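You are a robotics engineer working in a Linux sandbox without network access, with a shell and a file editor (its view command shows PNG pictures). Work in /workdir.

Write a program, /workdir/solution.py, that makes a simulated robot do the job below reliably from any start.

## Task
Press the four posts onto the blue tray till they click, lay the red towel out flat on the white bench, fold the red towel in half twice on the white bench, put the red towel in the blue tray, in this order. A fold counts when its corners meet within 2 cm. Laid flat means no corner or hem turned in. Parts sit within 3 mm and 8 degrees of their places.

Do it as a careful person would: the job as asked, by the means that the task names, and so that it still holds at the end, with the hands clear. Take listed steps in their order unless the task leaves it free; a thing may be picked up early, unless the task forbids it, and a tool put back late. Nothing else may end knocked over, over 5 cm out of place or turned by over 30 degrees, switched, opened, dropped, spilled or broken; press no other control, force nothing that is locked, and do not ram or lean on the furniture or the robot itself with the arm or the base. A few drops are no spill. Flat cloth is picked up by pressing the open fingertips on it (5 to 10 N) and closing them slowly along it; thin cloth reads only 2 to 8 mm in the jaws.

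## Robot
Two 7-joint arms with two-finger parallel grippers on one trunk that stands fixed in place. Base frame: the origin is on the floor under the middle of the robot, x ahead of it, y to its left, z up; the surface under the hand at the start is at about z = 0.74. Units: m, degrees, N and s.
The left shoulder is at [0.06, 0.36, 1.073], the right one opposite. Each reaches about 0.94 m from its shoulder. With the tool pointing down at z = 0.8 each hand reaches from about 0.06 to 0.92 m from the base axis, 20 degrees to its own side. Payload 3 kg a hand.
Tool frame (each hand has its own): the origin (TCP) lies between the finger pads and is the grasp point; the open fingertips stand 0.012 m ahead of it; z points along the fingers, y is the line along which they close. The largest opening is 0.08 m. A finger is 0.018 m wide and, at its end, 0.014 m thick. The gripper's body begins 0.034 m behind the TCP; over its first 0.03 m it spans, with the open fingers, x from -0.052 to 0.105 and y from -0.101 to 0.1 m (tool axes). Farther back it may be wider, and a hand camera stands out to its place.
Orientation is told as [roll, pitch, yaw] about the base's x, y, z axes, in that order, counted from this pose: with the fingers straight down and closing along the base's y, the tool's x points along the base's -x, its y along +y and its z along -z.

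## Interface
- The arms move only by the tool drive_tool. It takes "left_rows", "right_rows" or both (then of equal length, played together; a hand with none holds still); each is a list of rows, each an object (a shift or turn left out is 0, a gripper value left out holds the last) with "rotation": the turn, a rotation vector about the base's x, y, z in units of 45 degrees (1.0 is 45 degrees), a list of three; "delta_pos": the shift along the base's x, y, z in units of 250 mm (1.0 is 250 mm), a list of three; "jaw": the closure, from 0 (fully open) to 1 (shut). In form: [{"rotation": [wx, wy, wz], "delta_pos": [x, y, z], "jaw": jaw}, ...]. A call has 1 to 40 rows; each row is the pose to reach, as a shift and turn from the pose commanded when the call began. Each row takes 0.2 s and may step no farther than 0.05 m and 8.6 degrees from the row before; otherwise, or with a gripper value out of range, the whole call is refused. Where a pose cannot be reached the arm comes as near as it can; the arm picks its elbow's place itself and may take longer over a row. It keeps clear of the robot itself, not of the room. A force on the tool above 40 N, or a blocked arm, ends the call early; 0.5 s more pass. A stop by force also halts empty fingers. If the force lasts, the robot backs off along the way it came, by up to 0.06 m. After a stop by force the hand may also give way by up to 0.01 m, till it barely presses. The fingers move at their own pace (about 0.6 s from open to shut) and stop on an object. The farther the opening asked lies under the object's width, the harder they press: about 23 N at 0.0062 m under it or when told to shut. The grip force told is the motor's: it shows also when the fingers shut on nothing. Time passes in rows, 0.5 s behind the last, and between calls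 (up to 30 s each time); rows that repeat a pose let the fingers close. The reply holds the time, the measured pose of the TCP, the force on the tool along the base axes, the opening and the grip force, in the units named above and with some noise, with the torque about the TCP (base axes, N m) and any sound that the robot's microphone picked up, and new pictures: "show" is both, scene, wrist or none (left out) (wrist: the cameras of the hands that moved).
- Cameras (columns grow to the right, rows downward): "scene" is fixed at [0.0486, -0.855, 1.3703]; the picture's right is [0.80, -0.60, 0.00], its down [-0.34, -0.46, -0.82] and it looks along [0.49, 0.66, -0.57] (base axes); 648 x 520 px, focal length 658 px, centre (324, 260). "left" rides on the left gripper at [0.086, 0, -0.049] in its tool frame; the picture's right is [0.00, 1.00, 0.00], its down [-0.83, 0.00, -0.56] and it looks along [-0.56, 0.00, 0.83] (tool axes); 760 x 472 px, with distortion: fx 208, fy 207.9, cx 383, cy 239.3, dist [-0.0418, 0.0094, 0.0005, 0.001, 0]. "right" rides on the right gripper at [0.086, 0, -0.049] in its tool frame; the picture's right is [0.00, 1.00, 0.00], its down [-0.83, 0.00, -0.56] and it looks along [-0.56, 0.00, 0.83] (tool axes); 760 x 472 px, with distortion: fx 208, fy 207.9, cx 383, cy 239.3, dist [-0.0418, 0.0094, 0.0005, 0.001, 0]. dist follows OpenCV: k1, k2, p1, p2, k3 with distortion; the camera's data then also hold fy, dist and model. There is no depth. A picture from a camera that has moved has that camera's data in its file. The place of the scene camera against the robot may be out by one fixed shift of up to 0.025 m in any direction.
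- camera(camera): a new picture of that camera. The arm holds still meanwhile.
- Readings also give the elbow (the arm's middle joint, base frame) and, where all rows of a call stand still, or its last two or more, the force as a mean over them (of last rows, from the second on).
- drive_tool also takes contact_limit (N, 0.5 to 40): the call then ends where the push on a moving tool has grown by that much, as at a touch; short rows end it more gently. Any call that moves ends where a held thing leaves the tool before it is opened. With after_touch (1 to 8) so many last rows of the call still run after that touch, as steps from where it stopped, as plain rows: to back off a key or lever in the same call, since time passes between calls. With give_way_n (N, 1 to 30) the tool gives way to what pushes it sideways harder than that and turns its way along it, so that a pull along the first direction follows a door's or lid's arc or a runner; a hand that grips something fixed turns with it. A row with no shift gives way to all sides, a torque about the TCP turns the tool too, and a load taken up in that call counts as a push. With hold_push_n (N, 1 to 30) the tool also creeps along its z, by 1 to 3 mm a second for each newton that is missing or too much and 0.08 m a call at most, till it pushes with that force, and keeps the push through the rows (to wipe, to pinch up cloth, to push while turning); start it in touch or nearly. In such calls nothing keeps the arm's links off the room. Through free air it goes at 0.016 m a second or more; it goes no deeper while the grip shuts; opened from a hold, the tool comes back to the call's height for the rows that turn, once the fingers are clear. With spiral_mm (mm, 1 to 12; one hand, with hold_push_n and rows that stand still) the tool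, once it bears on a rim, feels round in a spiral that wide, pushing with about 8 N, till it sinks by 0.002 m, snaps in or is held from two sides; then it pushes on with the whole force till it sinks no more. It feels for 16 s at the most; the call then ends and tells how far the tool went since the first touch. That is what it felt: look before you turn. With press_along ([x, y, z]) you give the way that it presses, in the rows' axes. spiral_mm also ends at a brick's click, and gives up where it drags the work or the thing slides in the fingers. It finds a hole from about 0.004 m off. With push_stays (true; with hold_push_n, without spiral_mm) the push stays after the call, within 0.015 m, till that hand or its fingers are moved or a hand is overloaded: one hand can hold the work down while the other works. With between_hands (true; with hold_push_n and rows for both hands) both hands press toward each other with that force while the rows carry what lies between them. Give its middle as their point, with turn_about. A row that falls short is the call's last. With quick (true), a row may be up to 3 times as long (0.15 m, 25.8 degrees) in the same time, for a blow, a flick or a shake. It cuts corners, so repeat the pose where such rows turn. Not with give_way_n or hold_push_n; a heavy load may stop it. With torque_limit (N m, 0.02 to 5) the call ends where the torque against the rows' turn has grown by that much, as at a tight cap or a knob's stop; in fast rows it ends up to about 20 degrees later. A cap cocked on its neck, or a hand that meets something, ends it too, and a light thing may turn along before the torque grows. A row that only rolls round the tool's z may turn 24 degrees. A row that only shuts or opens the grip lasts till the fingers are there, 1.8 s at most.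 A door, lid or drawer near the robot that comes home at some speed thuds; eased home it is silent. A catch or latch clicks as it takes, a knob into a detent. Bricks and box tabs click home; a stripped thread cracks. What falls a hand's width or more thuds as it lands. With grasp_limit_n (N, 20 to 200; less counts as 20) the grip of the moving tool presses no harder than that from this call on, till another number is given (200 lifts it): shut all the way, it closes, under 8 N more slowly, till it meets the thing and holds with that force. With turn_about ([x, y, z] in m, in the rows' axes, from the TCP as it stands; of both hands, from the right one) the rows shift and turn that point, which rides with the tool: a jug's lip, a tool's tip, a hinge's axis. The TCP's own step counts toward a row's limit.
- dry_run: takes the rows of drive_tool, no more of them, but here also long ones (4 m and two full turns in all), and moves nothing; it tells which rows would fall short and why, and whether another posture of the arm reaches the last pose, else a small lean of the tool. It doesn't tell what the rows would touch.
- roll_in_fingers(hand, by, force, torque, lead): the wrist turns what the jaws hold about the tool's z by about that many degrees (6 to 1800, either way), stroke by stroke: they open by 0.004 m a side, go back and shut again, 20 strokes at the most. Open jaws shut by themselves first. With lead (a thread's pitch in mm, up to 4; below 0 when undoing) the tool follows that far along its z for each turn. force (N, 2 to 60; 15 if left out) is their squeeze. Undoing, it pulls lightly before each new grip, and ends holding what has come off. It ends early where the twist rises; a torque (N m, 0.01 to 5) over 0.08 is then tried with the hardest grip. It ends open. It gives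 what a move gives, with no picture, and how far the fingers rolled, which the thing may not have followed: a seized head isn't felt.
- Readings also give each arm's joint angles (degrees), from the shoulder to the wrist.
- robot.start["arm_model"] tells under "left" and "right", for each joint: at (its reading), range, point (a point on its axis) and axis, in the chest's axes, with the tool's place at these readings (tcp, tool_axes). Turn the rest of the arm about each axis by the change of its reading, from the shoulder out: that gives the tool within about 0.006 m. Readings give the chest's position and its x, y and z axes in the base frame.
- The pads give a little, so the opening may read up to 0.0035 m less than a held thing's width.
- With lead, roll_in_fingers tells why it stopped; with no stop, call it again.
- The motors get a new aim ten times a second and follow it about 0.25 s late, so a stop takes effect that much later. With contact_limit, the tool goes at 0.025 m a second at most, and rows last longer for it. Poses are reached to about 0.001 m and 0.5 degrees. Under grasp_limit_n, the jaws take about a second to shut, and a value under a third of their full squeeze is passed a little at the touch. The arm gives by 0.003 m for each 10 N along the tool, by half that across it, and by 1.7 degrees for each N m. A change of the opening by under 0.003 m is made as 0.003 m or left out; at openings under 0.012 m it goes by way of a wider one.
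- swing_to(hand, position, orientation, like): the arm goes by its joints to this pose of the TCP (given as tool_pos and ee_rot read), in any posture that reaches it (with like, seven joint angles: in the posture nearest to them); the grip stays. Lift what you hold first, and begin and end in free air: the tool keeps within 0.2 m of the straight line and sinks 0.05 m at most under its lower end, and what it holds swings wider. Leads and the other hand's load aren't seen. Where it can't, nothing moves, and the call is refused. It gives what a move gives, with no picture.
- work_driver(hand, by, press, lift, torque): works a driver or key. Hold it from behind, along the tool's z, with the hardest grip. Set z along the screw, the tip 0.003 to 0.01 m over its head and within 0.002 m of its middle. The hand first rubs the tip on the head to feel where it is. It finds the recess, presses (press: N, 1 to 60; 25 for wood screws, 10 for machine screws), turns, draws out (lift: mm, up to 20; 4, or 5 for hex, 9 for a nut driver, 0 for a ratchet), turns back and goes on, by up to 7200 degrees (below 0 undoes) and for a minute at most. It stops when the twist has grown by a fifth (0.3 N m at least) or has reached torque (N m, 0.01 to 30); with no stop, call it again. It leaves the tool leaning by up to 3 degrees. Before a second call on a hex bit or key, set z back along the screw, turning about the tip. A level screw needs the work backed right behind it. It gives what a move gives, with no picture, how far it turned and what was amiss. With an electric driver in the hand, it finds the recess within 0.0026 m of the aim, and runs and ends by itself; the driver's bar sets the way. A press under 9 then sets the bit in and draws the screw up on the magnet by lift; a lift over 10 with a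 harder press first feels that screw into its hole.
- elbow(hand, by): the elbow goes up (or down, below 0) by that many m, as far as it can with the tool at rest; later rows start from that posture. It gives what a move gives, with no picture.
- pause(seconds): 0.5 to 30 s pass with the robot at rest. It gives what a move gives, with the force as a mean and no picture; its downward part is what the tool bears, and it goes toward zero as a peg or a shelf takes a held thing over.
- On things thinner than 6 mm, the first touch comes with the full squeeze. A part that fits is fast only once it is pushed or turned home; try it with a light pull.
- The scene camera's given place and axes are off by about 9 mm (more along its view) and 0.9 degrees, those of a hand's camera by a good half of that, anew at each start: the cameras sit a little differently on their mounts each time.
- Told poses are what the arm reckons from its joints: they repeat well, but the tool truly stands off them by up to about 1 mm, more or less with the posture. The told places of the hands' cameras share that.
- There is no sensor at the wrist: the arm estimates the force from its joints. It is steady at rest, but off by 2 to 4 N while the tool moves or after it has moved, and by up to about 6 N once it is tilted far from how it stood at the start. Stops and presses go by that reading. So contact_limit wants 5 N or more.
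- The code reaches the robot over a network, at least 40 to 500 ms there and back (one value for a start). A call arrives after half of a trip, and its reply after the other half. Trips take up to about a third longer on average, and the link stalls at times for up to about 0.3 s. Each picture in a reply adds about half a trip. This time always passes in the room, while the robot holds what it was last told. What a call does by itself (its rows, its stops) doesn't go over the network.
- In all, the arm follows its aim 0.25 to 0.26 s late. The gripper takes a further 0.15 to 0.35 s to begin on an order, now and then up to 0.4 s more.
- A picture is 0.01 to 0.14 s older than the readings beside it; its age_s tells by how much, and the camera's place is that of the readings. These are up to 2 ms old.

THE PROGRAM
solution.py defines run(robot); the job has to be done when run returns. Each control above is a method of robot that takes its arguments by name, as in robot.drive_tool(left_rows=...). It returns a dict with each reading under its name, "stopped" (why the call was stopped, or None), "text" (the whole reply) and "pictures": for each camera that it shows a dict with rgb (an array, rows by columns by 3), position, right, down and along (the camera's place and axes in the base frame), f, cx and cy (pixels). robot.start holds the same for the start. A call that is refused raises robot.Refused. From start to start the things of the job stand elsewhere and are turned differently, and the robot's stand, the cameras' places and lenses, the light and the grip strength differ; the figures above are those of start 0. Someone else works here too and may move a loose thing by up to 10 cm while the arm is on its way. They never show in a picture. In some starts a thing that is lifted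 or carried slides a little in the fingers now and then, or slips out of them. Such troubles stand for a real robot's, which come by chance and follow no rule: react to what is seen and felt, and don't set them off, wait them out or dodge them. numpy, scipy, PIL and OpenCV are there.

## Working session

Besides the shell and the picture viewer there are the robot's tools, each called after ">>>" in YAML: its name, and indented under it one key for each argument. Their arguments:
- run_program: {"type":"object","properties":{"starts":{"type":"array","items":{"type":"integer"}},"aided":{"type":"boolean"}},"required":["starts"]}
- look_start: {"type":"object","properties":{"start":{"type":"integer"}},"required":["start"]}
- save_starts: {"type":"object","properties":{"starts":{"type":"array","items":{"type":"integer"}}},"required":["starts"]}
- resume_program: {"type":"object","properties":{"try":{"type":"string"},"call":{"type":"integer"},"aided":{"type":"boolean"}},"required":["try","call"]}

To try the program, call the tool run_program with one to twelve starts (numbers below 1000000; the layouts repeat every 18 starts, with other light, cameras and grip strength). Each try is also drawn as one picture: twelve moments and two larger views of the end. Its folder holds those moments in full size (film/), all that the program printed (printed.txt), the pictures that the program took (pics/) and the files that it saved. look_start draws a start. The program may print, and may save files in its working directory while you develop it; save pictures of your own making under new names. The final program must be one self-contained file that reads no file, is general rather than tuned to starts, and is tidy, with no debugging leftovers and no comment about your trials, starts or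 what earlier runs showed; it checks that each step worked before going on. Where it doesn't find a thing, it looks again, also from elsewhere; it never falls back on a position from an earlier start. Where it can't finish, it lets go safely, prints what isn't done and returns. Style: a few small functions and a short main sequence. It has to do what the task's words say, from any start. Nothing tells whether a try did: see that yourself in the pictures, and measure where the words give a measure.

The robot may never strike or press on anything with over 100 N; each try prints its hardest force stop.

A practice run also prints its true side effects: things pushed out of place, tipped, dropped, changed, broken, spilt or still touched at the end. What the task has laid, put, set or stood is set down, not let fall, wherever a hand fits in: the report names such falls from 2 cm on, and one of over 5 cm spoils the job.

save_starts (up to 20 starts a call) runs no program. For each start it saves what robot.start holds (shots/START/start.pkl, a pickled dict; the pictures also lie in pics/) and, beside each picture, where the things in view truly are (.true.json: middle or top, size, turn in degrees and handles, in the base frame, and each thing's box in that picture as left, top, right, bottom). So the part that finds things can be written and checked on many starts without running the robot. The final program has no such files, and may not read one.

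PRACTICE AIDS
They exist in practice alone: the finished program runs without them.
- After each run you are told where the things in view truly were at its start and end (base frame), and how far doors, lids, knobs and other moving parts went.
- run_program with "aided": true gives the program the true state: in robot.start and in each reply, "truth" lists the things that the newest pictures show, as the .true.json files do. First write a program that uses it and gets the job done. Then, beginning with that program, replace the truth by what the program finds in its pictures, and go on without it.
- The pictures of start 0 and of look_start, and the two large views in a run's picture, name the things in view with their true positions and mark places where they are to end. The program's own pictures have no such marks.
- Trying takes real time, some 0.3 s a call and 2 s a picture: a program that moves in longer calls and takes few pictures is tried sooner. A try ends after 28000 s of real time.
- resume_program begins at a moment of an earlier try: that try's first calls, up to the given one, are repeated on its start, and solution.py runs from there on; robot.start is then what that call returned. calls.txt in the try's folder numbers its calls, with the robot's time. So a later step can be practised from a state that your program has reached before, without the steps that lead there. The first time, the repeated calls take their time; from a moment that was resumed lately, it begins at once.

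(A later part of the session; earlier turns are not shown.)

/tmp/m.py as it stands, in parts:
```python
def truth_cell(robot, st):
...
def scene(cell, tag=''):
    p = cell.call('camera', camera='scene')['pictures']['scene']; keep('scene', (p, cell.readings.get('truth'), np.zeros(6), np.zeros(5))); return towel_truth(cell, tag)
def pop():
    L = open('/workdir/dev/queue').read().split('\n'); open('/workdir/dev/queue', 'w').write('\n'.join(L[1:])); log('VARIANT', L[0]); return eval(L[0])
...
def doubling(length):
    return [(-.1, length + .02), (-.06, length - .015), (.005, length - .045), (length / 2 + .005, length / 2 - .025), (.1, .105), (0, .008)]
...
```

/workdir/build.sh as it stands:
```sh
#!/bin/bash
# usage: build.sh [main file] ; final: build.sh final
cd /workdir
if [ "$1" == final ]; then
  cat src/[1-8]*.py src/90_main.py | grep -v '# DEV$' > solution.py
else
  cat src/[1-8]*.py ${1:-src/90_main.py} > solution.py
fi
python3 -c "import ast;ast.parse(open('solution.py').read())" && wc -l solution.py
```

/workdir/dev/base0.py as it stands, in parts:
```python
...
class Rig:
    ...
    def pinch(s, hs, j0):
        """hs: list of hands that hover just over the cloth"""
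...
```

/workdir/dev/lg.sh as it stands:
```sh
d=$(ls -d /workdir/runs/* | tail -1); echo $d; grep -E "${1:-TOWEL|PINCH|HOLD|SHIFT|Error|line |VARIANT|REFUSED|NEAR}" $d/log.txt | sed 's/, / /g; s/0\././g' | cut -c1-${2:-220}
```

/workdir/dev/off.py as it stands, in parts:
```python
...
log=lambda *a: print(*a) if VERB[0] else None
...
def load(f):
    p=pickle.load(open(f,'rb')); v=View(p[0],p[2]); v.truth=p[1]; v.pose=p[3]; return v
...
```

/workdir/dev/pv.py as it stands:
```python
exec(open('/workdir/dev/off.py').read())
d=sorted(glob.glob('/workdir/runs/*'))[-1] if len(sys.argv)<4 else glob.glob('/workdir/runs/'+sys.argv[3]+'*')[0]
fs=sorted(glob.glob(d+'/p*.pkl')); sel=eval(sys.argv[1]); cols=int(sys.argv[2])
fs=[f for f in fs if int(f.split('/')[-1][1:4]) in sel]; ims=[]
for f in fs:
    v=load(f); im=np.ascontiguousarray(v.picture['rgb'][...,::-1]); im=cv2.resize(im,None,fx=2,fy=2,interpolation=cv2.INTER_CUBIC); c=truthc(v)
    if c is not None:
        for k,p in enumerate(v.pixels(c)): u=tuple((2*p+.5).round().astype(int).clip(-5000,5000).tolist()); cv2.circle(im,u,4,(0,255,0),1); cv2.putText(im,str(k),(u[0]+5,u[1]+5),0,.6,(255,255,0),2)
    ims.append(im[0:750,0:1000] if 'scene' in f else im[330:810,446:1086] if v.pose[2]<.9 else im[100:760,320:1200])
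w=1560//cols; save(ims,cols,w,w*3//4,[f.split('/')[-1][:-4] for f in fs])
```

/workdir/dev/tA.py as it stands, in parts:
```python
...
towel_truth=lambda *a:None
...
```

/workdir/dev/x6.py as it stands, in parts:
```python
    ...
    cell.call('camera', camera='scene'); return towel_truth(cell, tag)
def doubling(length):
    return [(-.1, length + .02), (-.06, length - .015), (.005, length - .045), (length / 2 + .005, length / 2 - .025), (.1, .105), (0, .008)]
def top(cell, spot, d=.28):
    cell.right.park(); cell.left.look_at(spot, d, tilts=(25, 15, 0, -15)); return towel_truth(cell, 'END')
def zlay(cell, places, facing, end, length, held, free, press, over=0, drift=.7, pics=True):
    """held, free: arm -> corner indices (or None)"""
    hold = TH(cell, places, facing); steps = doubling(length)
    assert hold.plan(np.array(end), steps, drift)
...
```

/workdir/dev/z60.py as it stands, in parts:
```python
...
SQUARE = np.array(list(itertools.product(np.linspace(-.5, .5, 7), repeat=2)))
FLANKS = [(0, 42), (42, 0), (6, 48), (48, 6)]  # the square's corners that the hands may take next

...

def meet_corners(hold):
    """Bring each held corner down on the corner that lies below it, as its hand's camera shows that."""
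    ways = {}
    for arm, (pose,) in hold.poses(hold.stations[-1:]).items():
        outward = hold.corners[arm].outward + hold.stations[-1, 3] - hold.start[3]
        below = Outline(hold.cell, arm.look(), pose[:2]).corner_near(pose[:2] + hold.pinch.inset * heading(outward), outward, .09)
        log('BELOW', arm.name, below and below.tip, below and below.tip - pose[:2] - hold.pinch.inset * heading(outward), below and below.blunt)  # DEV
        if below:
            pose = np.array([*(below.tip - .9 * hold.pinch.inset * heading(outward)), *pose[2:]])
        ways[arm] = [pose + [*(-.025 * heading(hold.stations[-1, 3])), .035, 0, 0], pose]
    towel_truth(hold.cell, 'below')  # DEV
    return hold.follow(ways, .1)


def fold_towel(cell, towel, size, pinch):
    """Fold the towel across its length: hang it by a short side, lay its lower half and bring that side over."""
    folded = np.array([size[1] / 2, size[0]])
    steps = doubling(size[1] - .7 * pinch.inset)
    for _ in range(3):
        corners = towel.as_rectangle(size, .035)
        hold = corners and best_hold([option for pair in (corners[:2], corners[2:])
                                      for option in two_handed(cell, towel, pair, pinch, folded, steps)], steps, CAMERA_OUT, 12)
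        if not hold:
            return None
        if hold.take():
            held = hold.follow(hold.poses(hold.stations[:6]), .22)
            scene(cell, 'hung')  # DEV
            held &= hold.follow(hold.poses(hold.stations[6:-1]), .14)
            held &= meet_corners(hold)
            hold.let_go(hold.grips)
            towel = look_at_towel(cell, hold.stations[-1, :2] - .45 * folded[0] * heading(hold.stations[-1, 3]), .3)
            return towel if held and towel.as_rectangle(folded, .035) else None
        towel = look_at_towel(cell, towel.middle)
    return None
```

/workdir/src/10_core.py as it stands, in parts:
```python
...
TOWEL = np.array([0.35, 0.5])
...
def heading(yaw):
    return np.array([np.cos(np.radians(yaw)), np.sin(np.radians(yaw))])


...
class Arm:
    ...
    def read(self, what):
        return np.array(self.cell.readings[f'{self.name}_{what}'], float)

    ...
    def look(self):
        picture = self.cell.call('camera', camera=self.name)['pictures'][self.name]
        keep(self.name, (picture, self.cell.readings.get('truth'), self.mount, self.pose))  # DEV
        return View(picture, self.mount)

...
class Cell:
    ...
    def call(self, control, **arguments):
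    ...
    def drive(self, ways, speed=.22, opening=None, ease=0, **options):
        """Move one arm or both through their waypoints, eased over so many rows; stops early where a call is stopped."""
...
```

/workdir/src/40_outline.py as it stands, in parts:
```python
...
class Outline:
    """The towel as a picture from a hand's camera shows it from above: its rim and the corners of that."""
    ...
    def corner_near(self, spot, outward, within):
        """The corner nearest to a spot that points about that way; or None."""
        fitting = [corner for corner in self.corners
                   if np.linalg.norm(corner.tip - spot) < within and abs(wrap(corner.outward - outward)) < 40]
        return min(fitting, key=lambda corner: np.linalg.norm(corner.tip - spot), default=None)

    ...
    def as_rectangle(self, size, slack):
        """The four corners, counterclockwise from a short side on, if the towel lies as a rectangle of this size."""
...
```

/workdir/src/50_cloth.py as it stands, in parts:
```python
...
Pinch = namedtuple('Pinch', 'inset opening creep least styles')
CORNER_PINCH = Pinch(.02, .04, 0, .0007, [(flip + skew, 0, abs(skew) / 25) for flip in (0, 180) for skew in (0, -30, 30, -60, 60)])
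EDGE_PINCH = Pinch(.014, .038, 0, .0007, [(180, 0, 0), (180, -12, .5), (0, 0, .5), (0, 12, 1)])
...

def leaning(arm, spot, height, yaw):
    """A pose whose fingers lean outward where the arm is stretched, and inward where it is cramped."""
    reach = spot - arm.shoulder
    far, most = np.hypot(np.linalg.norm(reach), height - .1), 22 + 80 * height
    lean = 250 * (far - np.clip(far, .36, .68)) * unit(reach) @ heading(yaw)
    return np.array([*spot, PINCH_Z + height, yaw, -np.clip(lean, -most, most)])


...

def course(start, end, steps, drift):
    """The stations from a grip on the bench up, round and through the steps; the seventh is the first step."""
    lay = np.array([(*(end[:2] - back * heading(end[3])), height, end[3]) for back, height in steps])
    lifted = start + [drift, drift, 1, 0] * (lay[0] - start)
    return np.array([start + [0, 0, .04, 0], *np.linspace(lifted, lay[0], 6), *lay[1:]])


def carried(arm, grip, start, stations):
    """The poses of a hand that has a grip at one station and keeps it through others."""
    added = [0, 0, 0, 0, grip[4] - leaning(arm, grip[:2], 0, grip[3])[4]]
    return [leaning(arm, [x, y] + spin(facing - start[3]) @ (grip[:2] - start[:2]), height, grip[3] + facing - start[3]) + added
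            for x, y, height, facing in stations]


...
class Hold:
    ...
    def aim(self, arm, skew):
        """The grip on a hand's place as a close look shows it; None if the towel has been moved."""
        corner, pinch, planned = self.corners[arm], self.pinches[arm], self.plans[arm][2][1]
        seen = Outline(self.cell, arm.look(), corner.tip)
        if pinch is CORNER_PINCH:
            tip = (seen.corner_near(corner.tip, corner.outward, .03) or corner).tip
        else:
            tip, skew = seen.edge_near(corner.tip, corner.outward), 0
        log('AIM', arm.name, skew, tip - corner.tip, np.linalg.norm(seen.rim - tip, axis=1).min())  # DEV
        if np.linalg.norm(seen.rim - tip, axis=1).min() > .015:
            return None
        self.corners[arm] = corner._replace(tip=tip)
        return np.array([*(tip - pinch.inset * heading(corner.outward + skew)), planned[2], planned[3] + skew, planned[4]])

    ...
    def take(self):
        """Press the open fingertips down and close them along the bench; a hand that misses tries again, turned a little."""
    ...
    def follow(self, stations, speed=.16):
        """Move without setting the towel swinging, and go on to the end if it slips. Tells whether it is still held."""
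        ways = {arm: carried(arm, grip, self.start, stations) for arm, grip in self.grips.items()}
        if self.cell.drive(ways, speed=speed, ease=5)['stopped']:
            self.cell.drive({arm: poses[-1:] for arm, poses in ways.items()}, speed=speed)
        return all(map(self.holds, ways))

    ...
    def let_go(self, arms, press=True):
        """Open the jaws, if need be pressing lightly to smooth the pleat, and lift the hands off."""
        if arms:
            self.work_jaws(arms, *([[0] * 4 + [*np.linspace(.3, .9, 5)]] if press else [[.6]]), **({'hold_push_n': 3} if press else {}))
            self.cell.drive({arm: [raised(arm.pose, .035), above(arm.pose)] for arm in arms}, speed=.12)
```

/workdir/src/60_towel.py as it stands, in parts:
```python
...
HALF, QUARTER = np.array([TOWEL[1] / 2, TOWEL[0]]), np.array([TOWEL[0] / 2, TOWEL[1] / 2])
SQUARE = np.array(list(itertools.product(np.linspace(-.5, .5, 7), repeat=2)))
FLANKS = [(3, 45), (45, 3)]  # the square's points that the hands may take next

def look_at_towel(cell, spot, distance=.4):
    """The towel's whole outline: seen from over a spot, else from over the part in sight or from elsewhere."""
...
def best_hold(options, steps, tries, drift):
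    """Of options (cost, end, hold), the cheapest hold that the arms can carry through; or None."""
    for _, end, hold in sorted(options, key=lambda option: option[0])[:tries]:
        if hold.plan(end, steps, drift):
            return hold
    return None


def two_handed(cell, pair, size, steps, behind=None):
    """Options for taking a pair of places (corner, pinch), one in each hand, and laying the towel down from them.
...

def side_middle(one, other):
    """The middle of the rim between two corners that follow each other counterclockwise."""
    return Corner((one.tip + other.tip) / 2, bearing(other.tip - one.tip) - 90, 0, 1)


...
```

```bash
cd /workdir; bash dev/lg.sh 'REL|Error|line |HOLD'
```

```text
/workdir/runs/044_start1
   3 HOLD ['right'] [.7417 -.0279 .0 -46.0] [.7417 -.0279 .0 -46.0] [.0]
  11 REL ---- 0 .012 .06 [.7417 -.0279 .756 134.0 6.5783]
  17 REL before right [[15 4 1] [10 -3 5]] gap 8 h 17 w .0598
  25 REL closed right [[14 3 1] [9 -4 5]] gap 9 h 13 w .0457
  30 REL lifted right [[44 4 1] [39 -3 5]] gap 9 h 106 w .0486
  40 REL away right [[15 4 1] [10 -4 5]] gap 9 h 65 w .0356
  42 HOLD ['right'] [.4106 -.0207 .0 -136.0] [.4106 -.0207 .0 -136.0] [1.2634]
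  46 REL ---- 1 .012 .06 [.4106 -.0207 .756 44.0 15.0]
  54 REL before right [[14 0 1] [10 -1 21]] gap 4 h 18 w .0598
  77 REL closed right [[6 1 1] [9 0 22]] gap 3 h 14 w .0022
  86 REL lifted right [[6 1 92] [9 0 113]] gap 2 h 105 w .0022
 107 REL away right [[9 3 1] [10 1 34]] gap 2 h 67 w .0364
 110 HOLD ['right'] [.7372 -.0248 .0 -46.0] [.7372 -.0248 .0 -46.0] [.0]
 115 REL ---- 0 .017 .07 [.7372 -.0248 .756 134.0 6.252]
 121 REL before right [[19 3 1] [13 -3 5]] gap 8 h 18 w .0702
 144 REL closed right [[12 0 3] [2 0 13]] gap 9 h 13 w .0025
 159 REL lifted right [[12 1 94] [2 -1 104]] gap 10 h 104 w .0025
 182 REL away right [[16 5 5] [11 4 9]] gap 5 h 66 w .0418
 185 HOLD ['right'] [.4197 -.0227 .0 -136.0] [.4197 -.0227 .0 -136.0] [1.3265]
 189 REL ---- 1 .017 .07 [.4197 -.0227 .756 44.0 15.0]
 197 REL before right [[18 -2 1] [16 2 26]] gap 5 h 18 w .0695
 217 REL closed right [[6 1 1] [12 7 31]] gap 7 h 14 w .0022
 230 REL lifted right [[6 1 91] [11 9 121]] gap 9 h 105 w .0022
 251 REL away right [[14 -3 1] [13 -30 13]] gap 26 h 66 w .0425
```

```bash
cd /workdir; sed -n 1,40p runs/044_start1/log.txt | grep -v TOWEL | cut -c1-260; python3 dev/pv.py 'range(1,13)' 3
```

```text
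   1 VARIANT lab1, {}
   3 plan right 150 119 106 106 0.0 q [35.0, 50.0, -9.0, 74.0, 1.0, 55.0, -106.0]
   3 HOLD ['right'] [0.7417, -0.0279, 0.0, -46.0] [0.7417, -0.0279, 0.0, -46.0] [0.0]
   3 plan left 15 14 14 14 0.3113 q [-11.0, -19.0, -7.0, 139.0, -7.0, 74.0, -14.0]
   7   t 380.1 left [0.4203, 0.4931, 1.0504, -0.0, 15.1] F [-0.8, 1.4, 0.1] w 0.0356 0.0 q [-10.0, -18.0, -7.0, 139.0, -7.0, 74.0, -14.0]
  11   t 383.7 right [0.7334, -0.0189, 0.8661, 134.1, 6.6] F [-0.4, -0.8, 0.4] w 0.036 0.0 q [33.0, 50.0, -7.0, 74.0, -1.0, 54.0, -105.0]
  11 REL ---- 0 0.012 0.06 [0.7417, -0.0279, 0.756, 134.0, 6.5783]
  13   t 384.9 right [0.733, -0.0191, 0.8656, 134.1, 6.6] F [-0.4, -0.5, 0.9] w 0.0598 0.0 q [33.0, 50.0, -7.0, 74.0, -1.0, 54.0, -105.0]
  15   t 386.9 right [0.7414, -0.028, 0.7574, 134.1, 6.6] F [-0.6, -0.3, 0.4] w 0.0598 0.0 q [31.0, 62.0, -6.0, 68.0, -2.0, 48.0, -104.0]
  17 REL before right [[15, 4, 1], [10, -3, 5]] gap 8 h 17 w 0.0598
  23   t 389.3 right [0.7419, -0.028, 0.7535, 134.2, 6.4] F [-0.4, -0.5, 1.4] w 0.0457 0.2 q [31.0, 63.0, -5.0, 68.0, -2.0, 47.0, -105.0]
  23       ['stops so far: 1, the hardest at 40 N', 'stopped in row 7 (right hand): the force on the tool passed its limit at 40 N (the readings are from after the stop); the commanded pose is now the measured one']
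  25 kept 1 right
  25 REL closed right [[14, 3, 1], [9, -4, 5]] gap 9 h 13 w 0.0457
  28   t 391.4 right [0.7207, -0.0068, 0.8455, 134.1, 6.8] F [0.8, -1.5, -0.5] w 0.0486 0.0 q [33.0, 51.0, -5.0, 76.0, -3.0, 52.0, -102.0]
  28       ['stops so far: 1, the hardest at 40 N']
  30 kept 2 right
  30 REL lifted right [[44, 4, 1], [39, -3, 5]] gap 9 h 106 w 0.0486
  33   t 393.4 right [0.7422, -0.0276, 0.7604, 133.6, 6.5] F [-1.7, -0.7, 0.9] w 0.0486 0.2 q [30.0, 62.0, -4.0, 68.0, -3.0, 48.0, -103.0]
  33       ['stops so far: 1, the hardest at 40 N']
  35   t 394.6 right [0.7422, -0.028, 0.7601, 133.6, 6.5] F [-1.5, -1.7, 0.7] w 0.0356 0.1 q [30.0, 62.0, -4.0, 68.0, -3.0, 48.0, -103.0]
  35       ['stops so far: 1, the hardest at 40 N']
  38   t 395.8 right [0.7409, -0.0275, 0.8052, 134.2, 6.5] F [-0.6, -0.1, -1.2] w 0.0356 0.1 q [31.0, 56.0, -6.0, 72.0, -2.0, 50.0, -105.0]
  38       ['stops so far: 1, the hardest at 40 N']
  40 kept 3 right
  40 REL away right [[15, 4, 1], [10, -4, 5]] gap 9 h 65 w 0.0356
  41   t 397.1 right [0.7332, -0.0184, 0.8656, 134.1, 6.7] F [0.2, -0.6, 0.3] w 0.0356 0.1 q [32.0, 50.0, -5.0, 73.0, -3.0, 55.0, -104.0]
  41       ['stops so far: 1, the hardest at 40 N']
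  42 plan right 150 103 44 44 1.2634 q [67.0, 22.0, -23.0, 122.0, 11.0, 54.0, -7.0]
  42 HOLD ['right'] [0.4106, -0.0207, 0.0, -136.0] [0.4106, -0.0207, 0.0, -136.0] [1.2634]
  46   t 400.5 right [0.4314, 0.0002, 0.8657, 43.9, 14.8] F [-0.1, -0.8, 0.7] w 0.0356 0.0 q [67.0, 22.0, -23.0, 122.0, 11.0, 53.0, -7.0]
  46       ['stops so far: 1, the hardest at 40 N']
  46 REL ---- 1 0.012 0.06 [0.4106, -0.0207, 0.756, 44.0, 15.0]
  49   t 401.7 right [0.4316, -0.0001, 0.8657, 44.0, 14.8] F [-0.2, -1.1, 0.6] w 0.0598 0.0 q [67.0, 22.0, -23.0, 122.0, 11.0, 53.0, -8.0]
```

View /workdir/v/a.png

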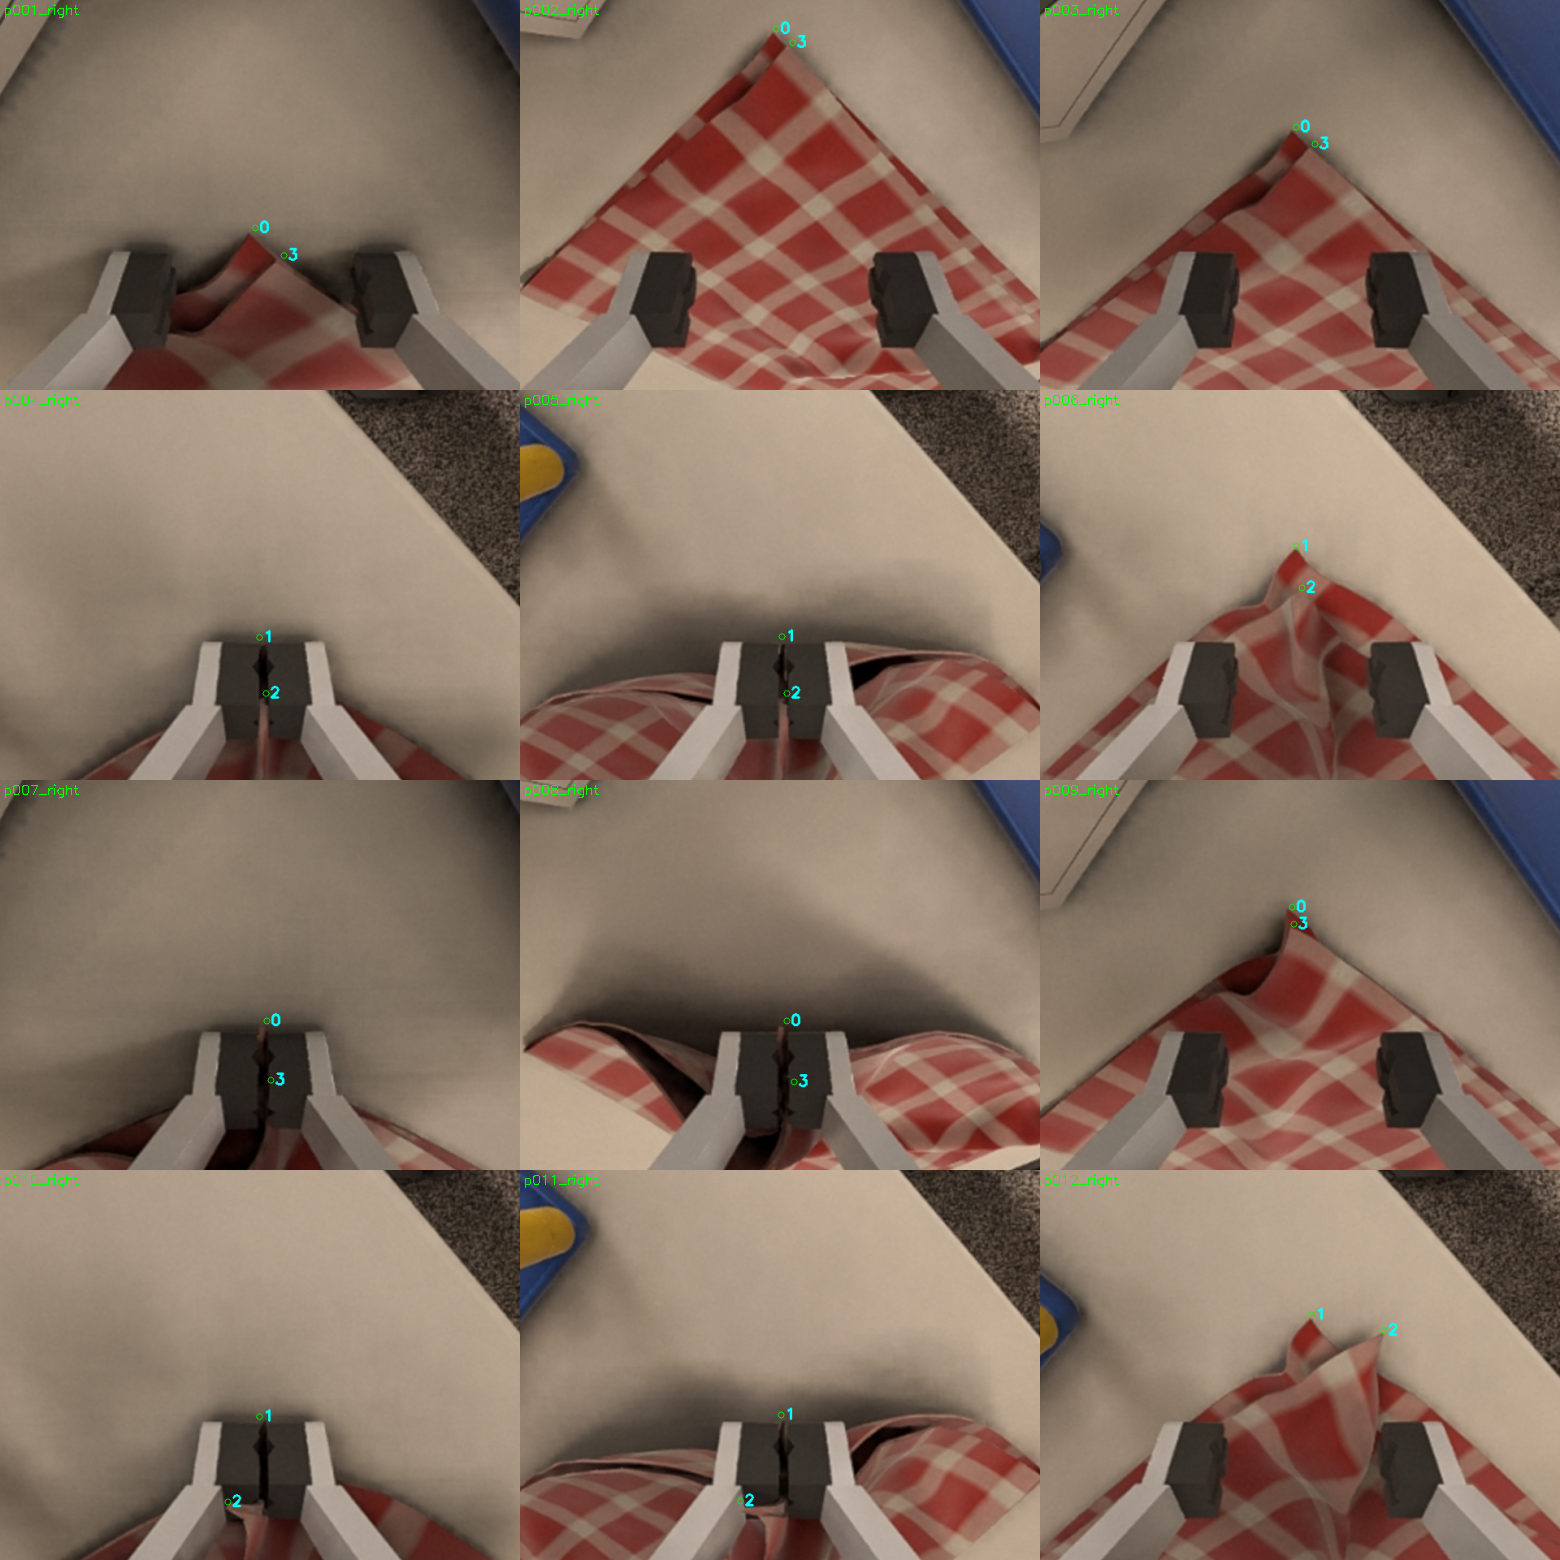

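```bash
cd /workdir; cp src/50_cloth.py dev/line50.py; cp src/60_towel.py dev/line60.py
python3 - <<'E'
import re
s=open('src/50_cloth.py').read()
a=s.index('CORNER_PINCH = '); b=s.index('def leaning')
s=s[:a]+'''ANY_PINCH = Pinch(.02, .04, 0, .0007, [(flip + skew, 0, abs(skew) / 25) for flip in (0, 180) for skew in (0, -30, 30, -60, 60)])
TOP_PINCH = Pinch(.02, .04, 0, .0007, [(180 + skew, tilt, abs(skew) / 30 - tilt / 30) for skew in (0, 25, -25, 45, -45) for tilt in (0, -15)])
CORNER_SCOOP = Pinch(.015, .072, 0, .0007, [(180 + skew, tilt, abs(skew) / 20 + abs(tilt) / 30) for skew in (0, 14, -14) for tilt in (0, -15, 15)])
EDGE_SCOOP = Pinch(.018, .052, .024, .003, [(turn, tilt, abs(tilt) / 20) for turn in (-90, 90) for tilt in (0, -15, 15)])


'''+s[b:]
s=s.replace('''def course(start''','''def doubling(length):
    """Steps that draw the lower half of a hanging towel out backward, and bring the held edge forward over it."""
    return [(-.05, length + .02), (-.03, length - .01), (.06, length - .03), (.11, length - .065),
            (length / 2 + .04, length / 2 - .015), (.11, .095), (0, .006)]


def course(start''')
s=s.replace('if pinch is CORNER_PINCH:','if not pinch.creep:')
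open('src/50_cloth.py','w').write(s)
s=open('src/60_towel.py').read().replace('CORNER_PINCH','ANY_PINCH')
s=s.replace("FLANKS = [(3, 45), (45, 3)]","FLANKS = [(0, 42), (42, 0), (6, 48), (48, 6)]")
s=s[:s.index('def side_middle')]+'''def meet_corners(hold):
    """Bring each held corner down on the corner that lies below it, as its hand's camera shows that."""
    ways, end = {}, hold.stations[-1]
    for arm, grip in hold.grips.items():
        pose, outward = carried(arm, grip, hold.start, [end])[0], hold.corners[arm].outward + end[3] - hold.start[3]
        tip = .85 * hold.pinches[arm].inset * heading(outward)
        below = Outline(hold.cell, arm.look(), pose[:2]).corner_near(pose[:2] + tip, outward, .09)
        log('BELOW', arm.name, below and below.tip, below and below.tip - pose[:2] - tip, below and below.blunt)  # DEV
        if below:
            pose[:2] = below.tip - tip
        ways[arm] = [pose + [*(-.025 * heading(end[3])), .035, 0, 0], pose]
    towel_truth(hold.cell, 'below')  # DEV
    return not hold.cell.drive(ways, speed=.1, ease=4)['stopped']


def fold_towel(cell, towel, size, pinch):
    """Fold the towel across its length: hang it by a short side, lay its lower half and bring that side over."""
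    folded, steps = np.array([size[1] / 2, size[0]]), doubling(size[1] - .7 * pinch.inset)
    for _ in range(3):
        corners = towel.as_rectangle(size, .035)
        hold = corners and best_hold([option for pair in (corners[:2], corners[2:]) for option in
                                      two_handed(cell, [(corner, pinch) for corner in pair], folded, steps, towel.middle)], steps, 16, .7)
        if not hold:
            return None
        if hold.take():
            towel_truth(cell, 'taken')  # DEV
            held = hold.follow(hold.stations[:7], .22)
            scene(cell, 'hung')  # DEV
            held = hold.follow(hold.stations[6:-1], .14) and held and meet_corners(hold)
            for a in hold.grips: a.look()  # DEV
            towel_truth(cell, 'placed')  # DEV
            hold.let_go(hold.grips, press=pinch is TOP_PINCH)
            end = hold.stations[-1]
            towel = look_at_towel(cell, end[:2] - .45 * folded[0] * heading(end[3]), .3)
            return towel if held and towel.as_rectangle(folded, .035) else None
        towel = look_at_towel(cell, towel.middle)
    return None


'''
open('src/60_towel.py','w').write(s)
E
cat > dev/x7.py <<'E'
def setup(robot):
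    cell = truth_cell(robot, 1); cell.fitted = [0, 1, 2, 3]; cell.leaflet = np.array([.825, -.185, 2])
    cell.left.mount = pickle.load(open('/workdir/runs/010_start1/p028_left.pkl', 'rb'))[2]; cell.right.mount = pickle.load(open('/workdir/runs/010_start1/p019_right.pkl', 'rb'))[2]
    return cell
def truth(cell, tag, pic=False):
    if pic: return scene(cell, tag)
    cell.call('camera', camera='scene'); return towel_truth(cell, tag)
def experiment(robot):
    cell = setup(robot); f, k = pop(); f(cell, **k)
def both(cell):
    towel = look_at_towel(cell, towel_truth(cell).mean(0)[:2])
    towel = fold_towel(cell, towel, TOWEL, TOP_PINCH); log('FOLD1', bool(towel))
    towel = fold_towel(cell, towel, HALF, CORNER_SCOOP); log('FOLD2', bool(towel))
def second(cell):
    towel_truth(cell)
    towel = look_at_towel(cell, cell.mid, .3)
    towel = fold_towel(cell, towel, HALF, CORNER_SCOOP); log('FOLD2', bool(towel))
E
cat dev/tA.py; cat dev/all.sh; cat dev/off.py
```

```text
exec(open('/workdir/dev/off.py').read())
import os
towel_truth=lambda *a:None
class Fake(Outline):
    def __init__(s,mid,facing,size):
        s.middle=mid; sg=np.array([(1,-1),(1,1),(-1,1),(-1,-1)])
        s.corners=[Corner(mid+spin(facing)@(g*size/2),facing+bearing(g),0,1) for g in sg]
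        s.rim=np.array([c.tip for c in s.corners]); s.area=np.prod(size)
def after(hold,size,rng): e=hold.stations[-1]; return Fake(e[:2]-(size[0]/2-.015)*heading(e[3])+rng.uniform(-.012,.012,2),e[3]+rng.uniform(-3,3),size)
def desc(h): return 'none' if not h else '%.2f %.2f %4.0f>%.2f %.2f %4.0f %s'%(*h.start[[0,1,3]],*h.stations[-1][[0,1,3]],[round(float(p[0]),1) for p in h.plans.values()])
def explain(options,steps,drift,n=3):
    if not os.environ.get('WHY'): return
    for cost,end,h in sorted(options,key=lambda o:o[0])[:n]:
        print('   option %.1f'%cost,h.start.round(2),end.round(2),{a.name:s.round(2).tolist() for a,s in h.spots.items()})
        st_=course(h.start,end,steps,drift)
        for arm,spot in h.spots.items():
            ways=[]
            for turn,tilt,_ in h.pinches[arm].styles:
                grip=leaning(arm,spot,0,h.corners[arm].outward+turn)+[0,0,0,0,tilt]; poses=carried(arm,grip,h.start,st_)
                ways.append([above(grip),grip,*poses,above(poses[-1])])
            why(arm,ways,h.pinches[arm].opening,1)
        VERB[0]=1; h.plan(end,steps,drift); VERB[0]=0
def chain(st,seed):
    rng=np.random.default_rng(seed*100+st)
    c=mkcell(st); c.end=tr(st,'white bench')[0]['top'][1]+.615; c.fitted=[0,1,2,3]; t0=time.time()
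    side=(180,0)[seed%2]; line='%2d f%.2f y%.2f %3d'%(st,c.front,c.tray[1],side)
    t=Fake(np.array([max(c.front+.2,.56) if side else .5,c.tray[1]+.48]),side+rng.uniform(-15,15),TOWEL); steps=trailing(.336)
    O=two_handed(c,[(k,CORNER_PINCH) for k in t.corners[:2]],TOWEL,steps,t.middle); h=best_hold(O,steps,4,.7); line+=' | '+desc(h)
    if not h: print(line); return explain(O,steps,.7,2)
    t=after(h,TOWEL,rng); hems=None
    for size in (TOWEL,HALF):
        folded=np.array([size[1]/2,size[0]]); steps=trailing(size[1]/2-.015); k=t.as_rectangle(size,.03)
        pair=[(p,EDGE_SCOOP if hems is not None and abs(wrap(p.outward-hems))<90 else EDGE_PINCH) for p in (side_middle(*k[1:3]),side_middle(k[3],k[0]))]
        O=two_handed(c,pair,folded,steps); h=best_hold(O,steps,16,.2); line+=' | '+desc(h)
        if not h: print(line); return explain(O,steps,.2,3)
        t=after(h,folded,rng); hems=h.stations[-1,3]+180
    print(line,'%.0fs'%(time.time()-t0))
if __name__=='__main__':
  for st in map(int,sys.argv[1:]):
    for seed in eval(os.environ.get('SEEDS','0,1')): chain(st,seed)
cd /workdir; (python3 $1 0 1 2 3 4 5 6 7 8 > /tmp/a.txt &  python3 $1 9 10 11 12 13 14 15 16 17 > /tmp/b.txt; wait); cat /tmp/a.txt /tmp/b.txt
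import glob,json,sys
exec(''.join(open(f).read() for f in sorted(glob.glob('/workdir/src/[1-8]*.py'))))
np.set_printoptions(precision=4,suppress=True,linewidth=200)
log=lambda *a: print(*a) if VERB[0] else None
VERB=[0]
def tr(st,name):
    for c in ('scene','right','left'):
        T=[t for t in json.load(open(f'/workdir/shots/{st%18}/pics/000_{c}.true.json'))['things'] if t['name']==name]
        if T: return T
class Rb: pass
def mkcell(st):
    r=Rb(); r.start=pickle.load(open(f'/workdir/shots/{st%18}/start.pkl','rb')); c=Cell(r)
    T=tr(st,'blue tray')[0]; c.tray=np.array([*T['centre'][:2],T['yaw']]); B=tr(st,'white bench')[0]['top']
    c.front=B[0]-.338; c.end=c.tray[1]+BENCH_LEFT
    L=tr(st,'leaflet'); c.leaflet=np.array([L[0]['centre'][0]-.095,L[0]['centre'][1],L[0]['yaw']+90]) if L else None
    if c.leaflet is None: c.leaflet=np.array([c.front+.46,B[1]-.32,0])
    return c
def load(f):
    p=pickle.load(open(f,'rb')); v=View(p[0],p[2]); v.truth=p[1]; v.pose=p[3]; return v
def why(arm,ways,opening=.04,n=3):
    ways=np.array([[w[0],*w] for w in ways],float); W=np.repeat(ways,len(POSTURES),0); seeds=np.tile(POSTURES,(len(ways),1))
    seeds[:,0]-=arm.side*bearing((W[:,0,:2]-arm.shoulder).T)
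    q,alive=arm.inverse(W[:,0],seeds,rounds=20); P=densify(W,.04,12); out=[]; worst=np.zeros(len(W)); wi=[None]*len(W)
    for k in range(P.shape[1]):
        if not alive.any(): break
        idx=np.where(alive)[0]; q[idx],ok=arm.inverse(P[idx,k],q[idx]); d=arm.discomfort(q[idx],opening,alone=True)
        for i,o,dd in zip(idx,ok,d):
            c,r=arm.spheres(q[i][None],opening); g=(arm.cell.clearance(c)-r)[0]
            info=(k,P.shape[1],P[i,k].round(2).tolist(),q[i].round().tolist(),'reach' if not o else 'gap %d %.3f'%(g.argmin(),g.min()))
            if not o or np.isinf(dd): alive[i]=False; out.append(info)
            elif dd>worst[i]: worst[i]=dd; wi[i]=info
    print(arm.name,'alive',alive.sum())
    for o in sorted(out,key=lambda o:-o[0])[:3*n:3]: print('   dies',o)
    for i in sorted(np.where(alive)[0],key=lambda i:worst[i])[:1]: print('   best',worst[i].round(2),wi[i])
import sys; sys.path.insert(0,'/workdir/dev'); from mont import mont
def truthc(v):
    for t in v.truth or []:
        if t['name']=='red towel': return np.array(t['own_corners'])
def rect(v,mid,half,px,z=.742):
    half=np.zeros(2)+half
    im=v.sample(level_grid(mid[0]-np.arange(-half[0],half[0],px),mid[1]-np.arange(-half[1],half[1],px),z))
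    im=np.ascontiguousarray(np.clip(im*200/max(np.percentile(im,85),1),0,255).astype(np.uint8)[...,::-1])
    return im,(lambda p: tuple(int(round(a)) for a in ((np.array(mid[:2])-np.array(p[:2])+half)/px)[::-1]))
def marks(im,to,v):
    c=truthc(v)
    if c is not None:
        for k,p in enumerate(c):
            u=to(v.spots(v.pixels(p),.742)[0]); cv2.circle(im,u,3,(0,255,0),1); cv2.putText(im,str(k),(u[0]+4,u[1]+4),0,.45,(255,0,0),1)
def fingers(im,to,x,y,yaw,op):
    for s in (-1,1):
        P=[to(np.array([x,y])+spin(yaw)@[a,s*b]) for a,b in ((-.009,op/2),(.009,op/2),(.009,op/2+.014),(-.009,op/2+.014))]
        cv2.polylines(im,[np.array(P)],True,(255,0,0),1)
def save(ims,cols,w,h,labels=None): cv2.imwrite('/workdir/v/a.png',mont(ims,cols,w,h,labels))
```

```bash
cd /workdir; sed -n 1,16p src/50_cloth.py | cut -c1-200; grep -n "def " src/60_towel.py; echo "second, {}" > dev/queue; cat dev/x_base.py dev/x7.py > /tmp/m.py; ./build.sh /tmp/m.py
```

```text
# ---------------------------------------------------------------- handling cloth

PINCH_Z, HOVER = BENCH + 0.016, 0.11
# A pinch has the TCP so far inside the rim, opens the jaws so wide, moves inward so far while they shut and must then
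# read at least so much. Its styles are the hand's turn from the rim's outward direction, its added tilt and their cost.
# Fingers that start on the cloth take its top layer only; one that starts beside it scoops up all layers.
Pinch = namedtuple('Pinch', 'inset opening creep least styles')
ANY_PINCH = Pinch(.02, .04, 0, .0007, [(flip + skew, 0, abs(skew) / 25) for flip in (0, 180) for skew in (0, -30, 30, -60, 60)])
TOP_PINCH = Pinch(.02, .04, 0, .0007, [(180 + skew, tilt, abs(skew) / 30 - tilt / 30) for skew in (0, 25, -25, 45, -45) for tilt in (0, -15)])
CORNER_SCOOP = Pinch(.015, .072, 0, .0007, [(180 + skew, tilt, abs(skew) / 20 + abs(tilt) / 30) for skew in (0, 14, -14) for tilt in (0, -15, 15)])
EDGE_SCOOP = Pinch(.018, .052, .024, .003, [(turn, tilt, abs(tilt) / 20) for turn in (-90, 90) for tilt in (0, -15, 15)])


def leaning(arm, spot, height, yaw):
    """A pose whose fingers lean outward where the arm is stretched, and inward where it is cramped."""
    reach = spot - arm.shoulder
8:def look_at_towel(cell, spot, distance=.4):
26:def strain(arm, spots, height=0):
31:def handiest_end(hold, facing, size, steps):
47:def best_hold(options, steps, tries, drift):
55:def two_handed(cell, pair, size, steps, behind=None):
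70:def hold_by_pair(cell, towel, least):
86:def hold_by_one(cell, towel, shunned):
92:    def promise(corner):
106:def spread_towel(cell, spot):
129:def meet_corners(hold):
144:def fold_towel(cell, towel, size, pinch):
1306 solution.py
```

>>> resume_program:
  try: "040_start1"
  call: 184
  aided: true

```text
start 1: the program ran to its end; ended at 423 s after 26 calls; force stops 1, the hardest at 40 N; side effects: none; picture: runs/045_start1/film.png
truly, at the start (base frame, m): blue tray middle [0.63, -0.227, 0.755], turned 88.0 degrees; yellow post middle [0.491, 0.0, 0.75], turned -133.0 degrees; yellow post middle [0.749, 0.073, 0.75], turned 139.0 degrees; yellow post middle [0.622, 0.064, 0.75], turned -41.0 degrees; yellow post middle [0.4, -0.058, 0.75], turned 81.0 degrees; red towel middle [0.621, 0.287, 0.761], its own corners [[0.538, 0.173, 0.741], [0.605, 0.211, 0.742], [0.756, 0.262, 0.741], [0.588, 0.446, 0.741]], 24% lying open; white bench top [0.693, 0.17, 0.74], turned 90.0 degrees; towel tray top [0.63, -0.227, 0.745], turned 88.0 degrees; leaflet middle [0.914, -0.182, 0.873], turned -89.0 degrees
truly, at the end (base frame, m): blue tray middle [0.631, -0.226, 0.755], turned 88.0 degrees; yellow post middle [0.782, -0.344, 0.784], turned -139.0 degrees; yellow post middle [0.474, -0.336, 0.784], turned 48.0 degrees; yellow post middle [0.48, -0.108, 0.784], turned 119.0 degrees; yellow post middle [0.788, -0.116, 0.784], turned 138.0 degrees; red towel middle [0.593, 0.128, 0.747], its own corners [[0.463, 0.047, 0.746], [0.482, 0.053, 0.744], [0.468, 0.048, 0.772], [0.517, 0.038, 0.746]], 27% lying open; white bench top [0.693, 0.17, 0.74], turned 90.0 degrees; towel tray top [0.631, -0.226, 0.745], turned 88.0 degrees
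```

```bash
cd /workdir; bash dev/lg.sh 'TOWEL|PINCH|HOLD|BELOW|AIM|RECT|FOLD|Error|line |NEAR|stopped'
```

```text
/workdir/runs/045_start1
   0 TOWEL  [[.754 -.036 .741] [.401 -.031 .741] [.403 -.027 .761] [.746 -.037 .745]] .5 .761 {'03': 8 '12': 4}
   8 TOWEL seen [[.754 -.036 .741] [.401 -.031 .741] [.403 -.027 .761] [.746 -.037 .745]] .5 .761 {'03': 8 '12': 4}
   8 RECT [.2377 .3466 .2604 .3608] 1.0042 [.008 .0052 .0048 .0106]
  11 HOLD ['right' 'left'] [.4129 .0924 .0 181.21] [.475 .1718 .0 165.0] [1.1279 2.2271]
  23 AIM right 0 [-.0015 -.002] .003
  26 AIM left 0 [-.0016 -.0004] .0033
  42       ['stops so far: 1 the hardest at 40 N' 'stopped in row 6 (left hand): the force on the tool passed its limit at 40 N (the readings are from after the stop); the commanded pose is now the measured one']
  97 PINCH ['right' 'left'] [.0025 .0029]
  97 TOWEL taken [[.729 -.053 .741] [.407 -.014 .744] [.406 -.028 .781] [.721 -.053 .745]] .47 .785 {'03': 8 '12': 14}
 136 TOWEL hung [[.364 .073 .793] [.394 .087 1.093] [.389 .073 1.13] [.37 .07 .811]] .08 1.131 {'03': 7 '12': 15}
 185 BELOW right [.4759 .0366] [.0409 -.024] .0048
 189 BELOW left [.5513 .2657] [.0555 -.0209] .0036
 189 TOWEL below [[.475 .04 .745] [.547 .045 .829] [.542 .031 .866] [.529 .037 .75]] .26 .868 {'01': 72 '03': 54 '12': 15 '13': 20}
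 218 TOWEL placed [[.464 .048 .747] [.482 .052 .742] [.477 .037 .777] [.517 .038 .745]] .26 .782 {'01': 18 '02': 17 '03': 54 '12': 16 '13': 38 '23': 40}
 248 TOWEL seen [[.463 .047 .746] [.482 .053 .744] [.468 .048 .772] [.517 .038 .746]] .27 .779 {'01': 20 '02': 5 '03': 55 '12': 15 '13': 38 '23': 50}
 248 RECT [.153 .2436 .1904 .2663] 1.0951 [.0036 .0108 .0067 .0034]
 248 FOLD2 True
```

```bash
cd /workdir; sed -n 1,200p runs/045_start1/log.txt | grep -E "^ *[0-9]+ +t |kept|stopped" | cut -c1-200; python3 dev/pv.py 'range(1,10)' 3
```

```text
   3   t 378.3 left [0.6556, 0.0917, 0.9578, -0.3, 24.8] F [-1.3, -1.0, -0.5] w 0.0356 0.1 q [23.0, 40.0, -2.0, 73.0, 10.0, 90.0, 18.0]
   4 kept 1 left
   7   t 379.8 left [0.6567, 0.0914, 1.0077, -0.3, 24.8] F [-0.1, -0.1, 1.1] w 0.0356 0.0 q [20.0, 39.0, 1.0, 69.0, 8.0, 96.0, 20.0]
   8 kept 2 left
  19   t 385.6 left [0.4116, 0.2016, 0.866, -34.3, -0.1] F [2.1, 0.4, -0.7] w 0.0356 0.0 q [7.0, -3.0, 18.0, 159.0, 2.0, 23.0, -11.0]
  22   t 387.4 right [0.415, -0.0166, 0.8655, 59.3, 0.3] F [-0.3, -1.1, -1.0] w 0.036 0.2 q [20.0, 13.0, 23.0, 138.0, -10.0, 30.0, -8.0]
  23 kept 3 right
  26 kept 4 left
  28   t 389.4 left [0.4116, 0.2015, 0.8659, 325.7, 0.0] F [2.5, 1.2, -1.2] w 0.0716 0.0 q [7.0, -3.0, 18.0, 159.0, 2.0, 24.0, -11.0]
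  28   t 389.4 right [0.4147, -0.0171, 0.8663, 59.4, 0.0] F [-0.7, -0.2, 0.6] w 0.072 0.0 q [20.0, 13.0, 23.0, 139.0, -10.0, 30.0, -8.0]
  31   t 391.4 left [0.4105, 0.2014, 0.7615, 325.7, 0.1] F [1.2, -0.4, -1.6] w 0.0716 0.2 q [14.0, 20.0, 5.0, 155.0, -20.0, 6.0, 5.0]
  31   t 391.4 right [0.4129, -0.0191, 0.7617, 59.4, 0.0] F [0.1, -1.3, 0.3] w 0.072 0.0 q [27.0, 28.0, 14.0, 136.0, -22.0, 18.0, 1.0]
  42   t 393.5 left [0.4103, 0.2011, 0.7522, 325.7, 0.1] F [0.4, 0.7, 0.4] w 0.0626 0.1 q [16.0, 22.0, 4.0, 155.0, -20.0, 4.0, 6.0]
  42   t 393.5 right [0.414, -0.0187, 0.7538, 59.4, -0.3] F [-1.5, -1.4, 1.7] w 0.0626 0.1 q [28.0, 30.0, 12.0, 136.0, -23.0, 16.0, 2.0]
  42       ['stops so far: 1, the hardest at 40 N', 'stopped in row 6 (left hand): the force on the tool passed its limit at 40 N (the readings are from after the stop); the commanded pose is now the 
  87   t 399.3 left [0.4099, 0.2011, 0.7522, 325.7, 0.1] F [0.2, -0.5, 0.3] w 0.0029 11.1 q [16.0, 22.0, 4.0, 155.0, -20.0, 4.0, 6.0]
  87   t 399.3 right [0.4142, -0.0189, 0.7541, 59.4, -0.5] F [-0.2, 0.8, 3.4] w 0.0025 34.0 q [28.0, 30.0, 12.0, 136.0, -24.0, 16.0, 2.0]
  97   t 400.3 left [0.4104, 0.2012, 0.7638, 325.7, 0.1] F [0.0, -1.7, -0.4] w 0.0029 10.7 q [14.0, 19.0, 6.0, 155.0, -20.0, 6.0, 5.0]
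  97   t 400.3 right [0.4138, -0.0185, 0.7657, 59.5, -0.3] F [-0.5, 0.6, 0.6] w 0.0025 33.7 q [26.0, 28.0, 14.0, 136.0, -22.0, 18.0, 0.0]
 134   t 404.7 left [0.4552, 0.2891, 1.1156, 309.5, 0.1] F [0.5, 0.0, 0.4] w 0.0029 10.8 q [4.0, -28.0, 6.0, 140.0, 3.0, 68.0, -43.0]
 134   t 404.7 right [0.3984, 0.0797, 1.115, 43.3, 0.1] F [0.4, -0.8, -0.2] w 0.0025 34.0 q [23.0, -0.0, 30.0, 112.0, 0.0, 68.0, 9.0]
 136 kept 5 scene
 182   t 410.7 left [0.61, 0.2484, 0.8505, 309.6, -0.4] F [0.3, -2.1, -0.3] w 0.0029 10.9 q [5.0, 22.0, 7.0, 125.0, -4.0, 32.0, -36.0]
 182   t 410.7 right [0.5521, 0.0381, 0.8513, 42.7, -0.2] F [-0.3, -0.8, 1.0] w 0.0025 33.7 q [22.0, 33.0, 18.0, 108.0, -15.0, 41.0, 6.0]
 184 kept 6 right
 188 kept 7 left
 212   t 414.1 left [0.5586, 0.2554, 0.7623, 309.5, 0.1] F [-0.2, -2.6, -1.1] w 0.0029 11.3 q [6.0, 29.0, 5.0, 133.0, -7.0, 18.0, -34.0]
 212   t 414.1 right [0.4869, 0.0433, 0.7621, 43.4, 0.1] F [1.2, 2.1, 0.9] w 0.0025 33.3 q [27.0, 38.0, 15.0, 116.0, -20.0, 28.0, 13.0]
 214 kept 8 right
 218 kept 9 left
 232   t 416.4 left [0.5597, 0.2562, 0.7628, 309.5, 0.1] F [0.6, 0.8, -2.1] w 0.0428 0.1 q [6.0, 29.0, 5.0, 133.0, -7.0, 18.0, -34.0]
 232   t 416.4 right [0.4864, 0.0426, 0.7623, 43.5, 0.1] F [0.2, -0.8, 1.2] w 0.0436 0.0 q [27.0, 38.0, 15.0, 116.0, -20.0, 28.0, 13.0]
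 240   t 418.2 left [0.5596, 0.2563, 0.8718, 309.5, 0.1] F [0.6, -0.2, -2.1] w 0.0428 0.1 q [3.0, 13.0, 8.0, 136.0, -3.0, 32.0, -36.0]
 240   t 418.2 right [0.4868, 0.0427, 0.8718, 43.4, 0.1] F [-0.7, -0.7, 0.4] w 0.0436 0.0 q [23.0, 24.0, 20.0, 119.0, -13.0, 39.0, 9.0]
 243   t 420.3 right [0.4204, -0.2774, 1.0497, 0.2, 14.9] F [-1.3, 0.7, 0.8] w 0.0436 0.0 q [10.0, -21.0, 2.0, 142.0, 4.0, 74.0, 10.0]
 246   t 422.5 left [0.6284, 0.1517, 0.9574, 359.9, 25.0] F [1.0, -1.2, -3.1] w 0.0428 0.0 q [21.0, 31.0, -4.0, 89.0, 9.0, 84.0, 14.0]
 248 kept 10 left
```

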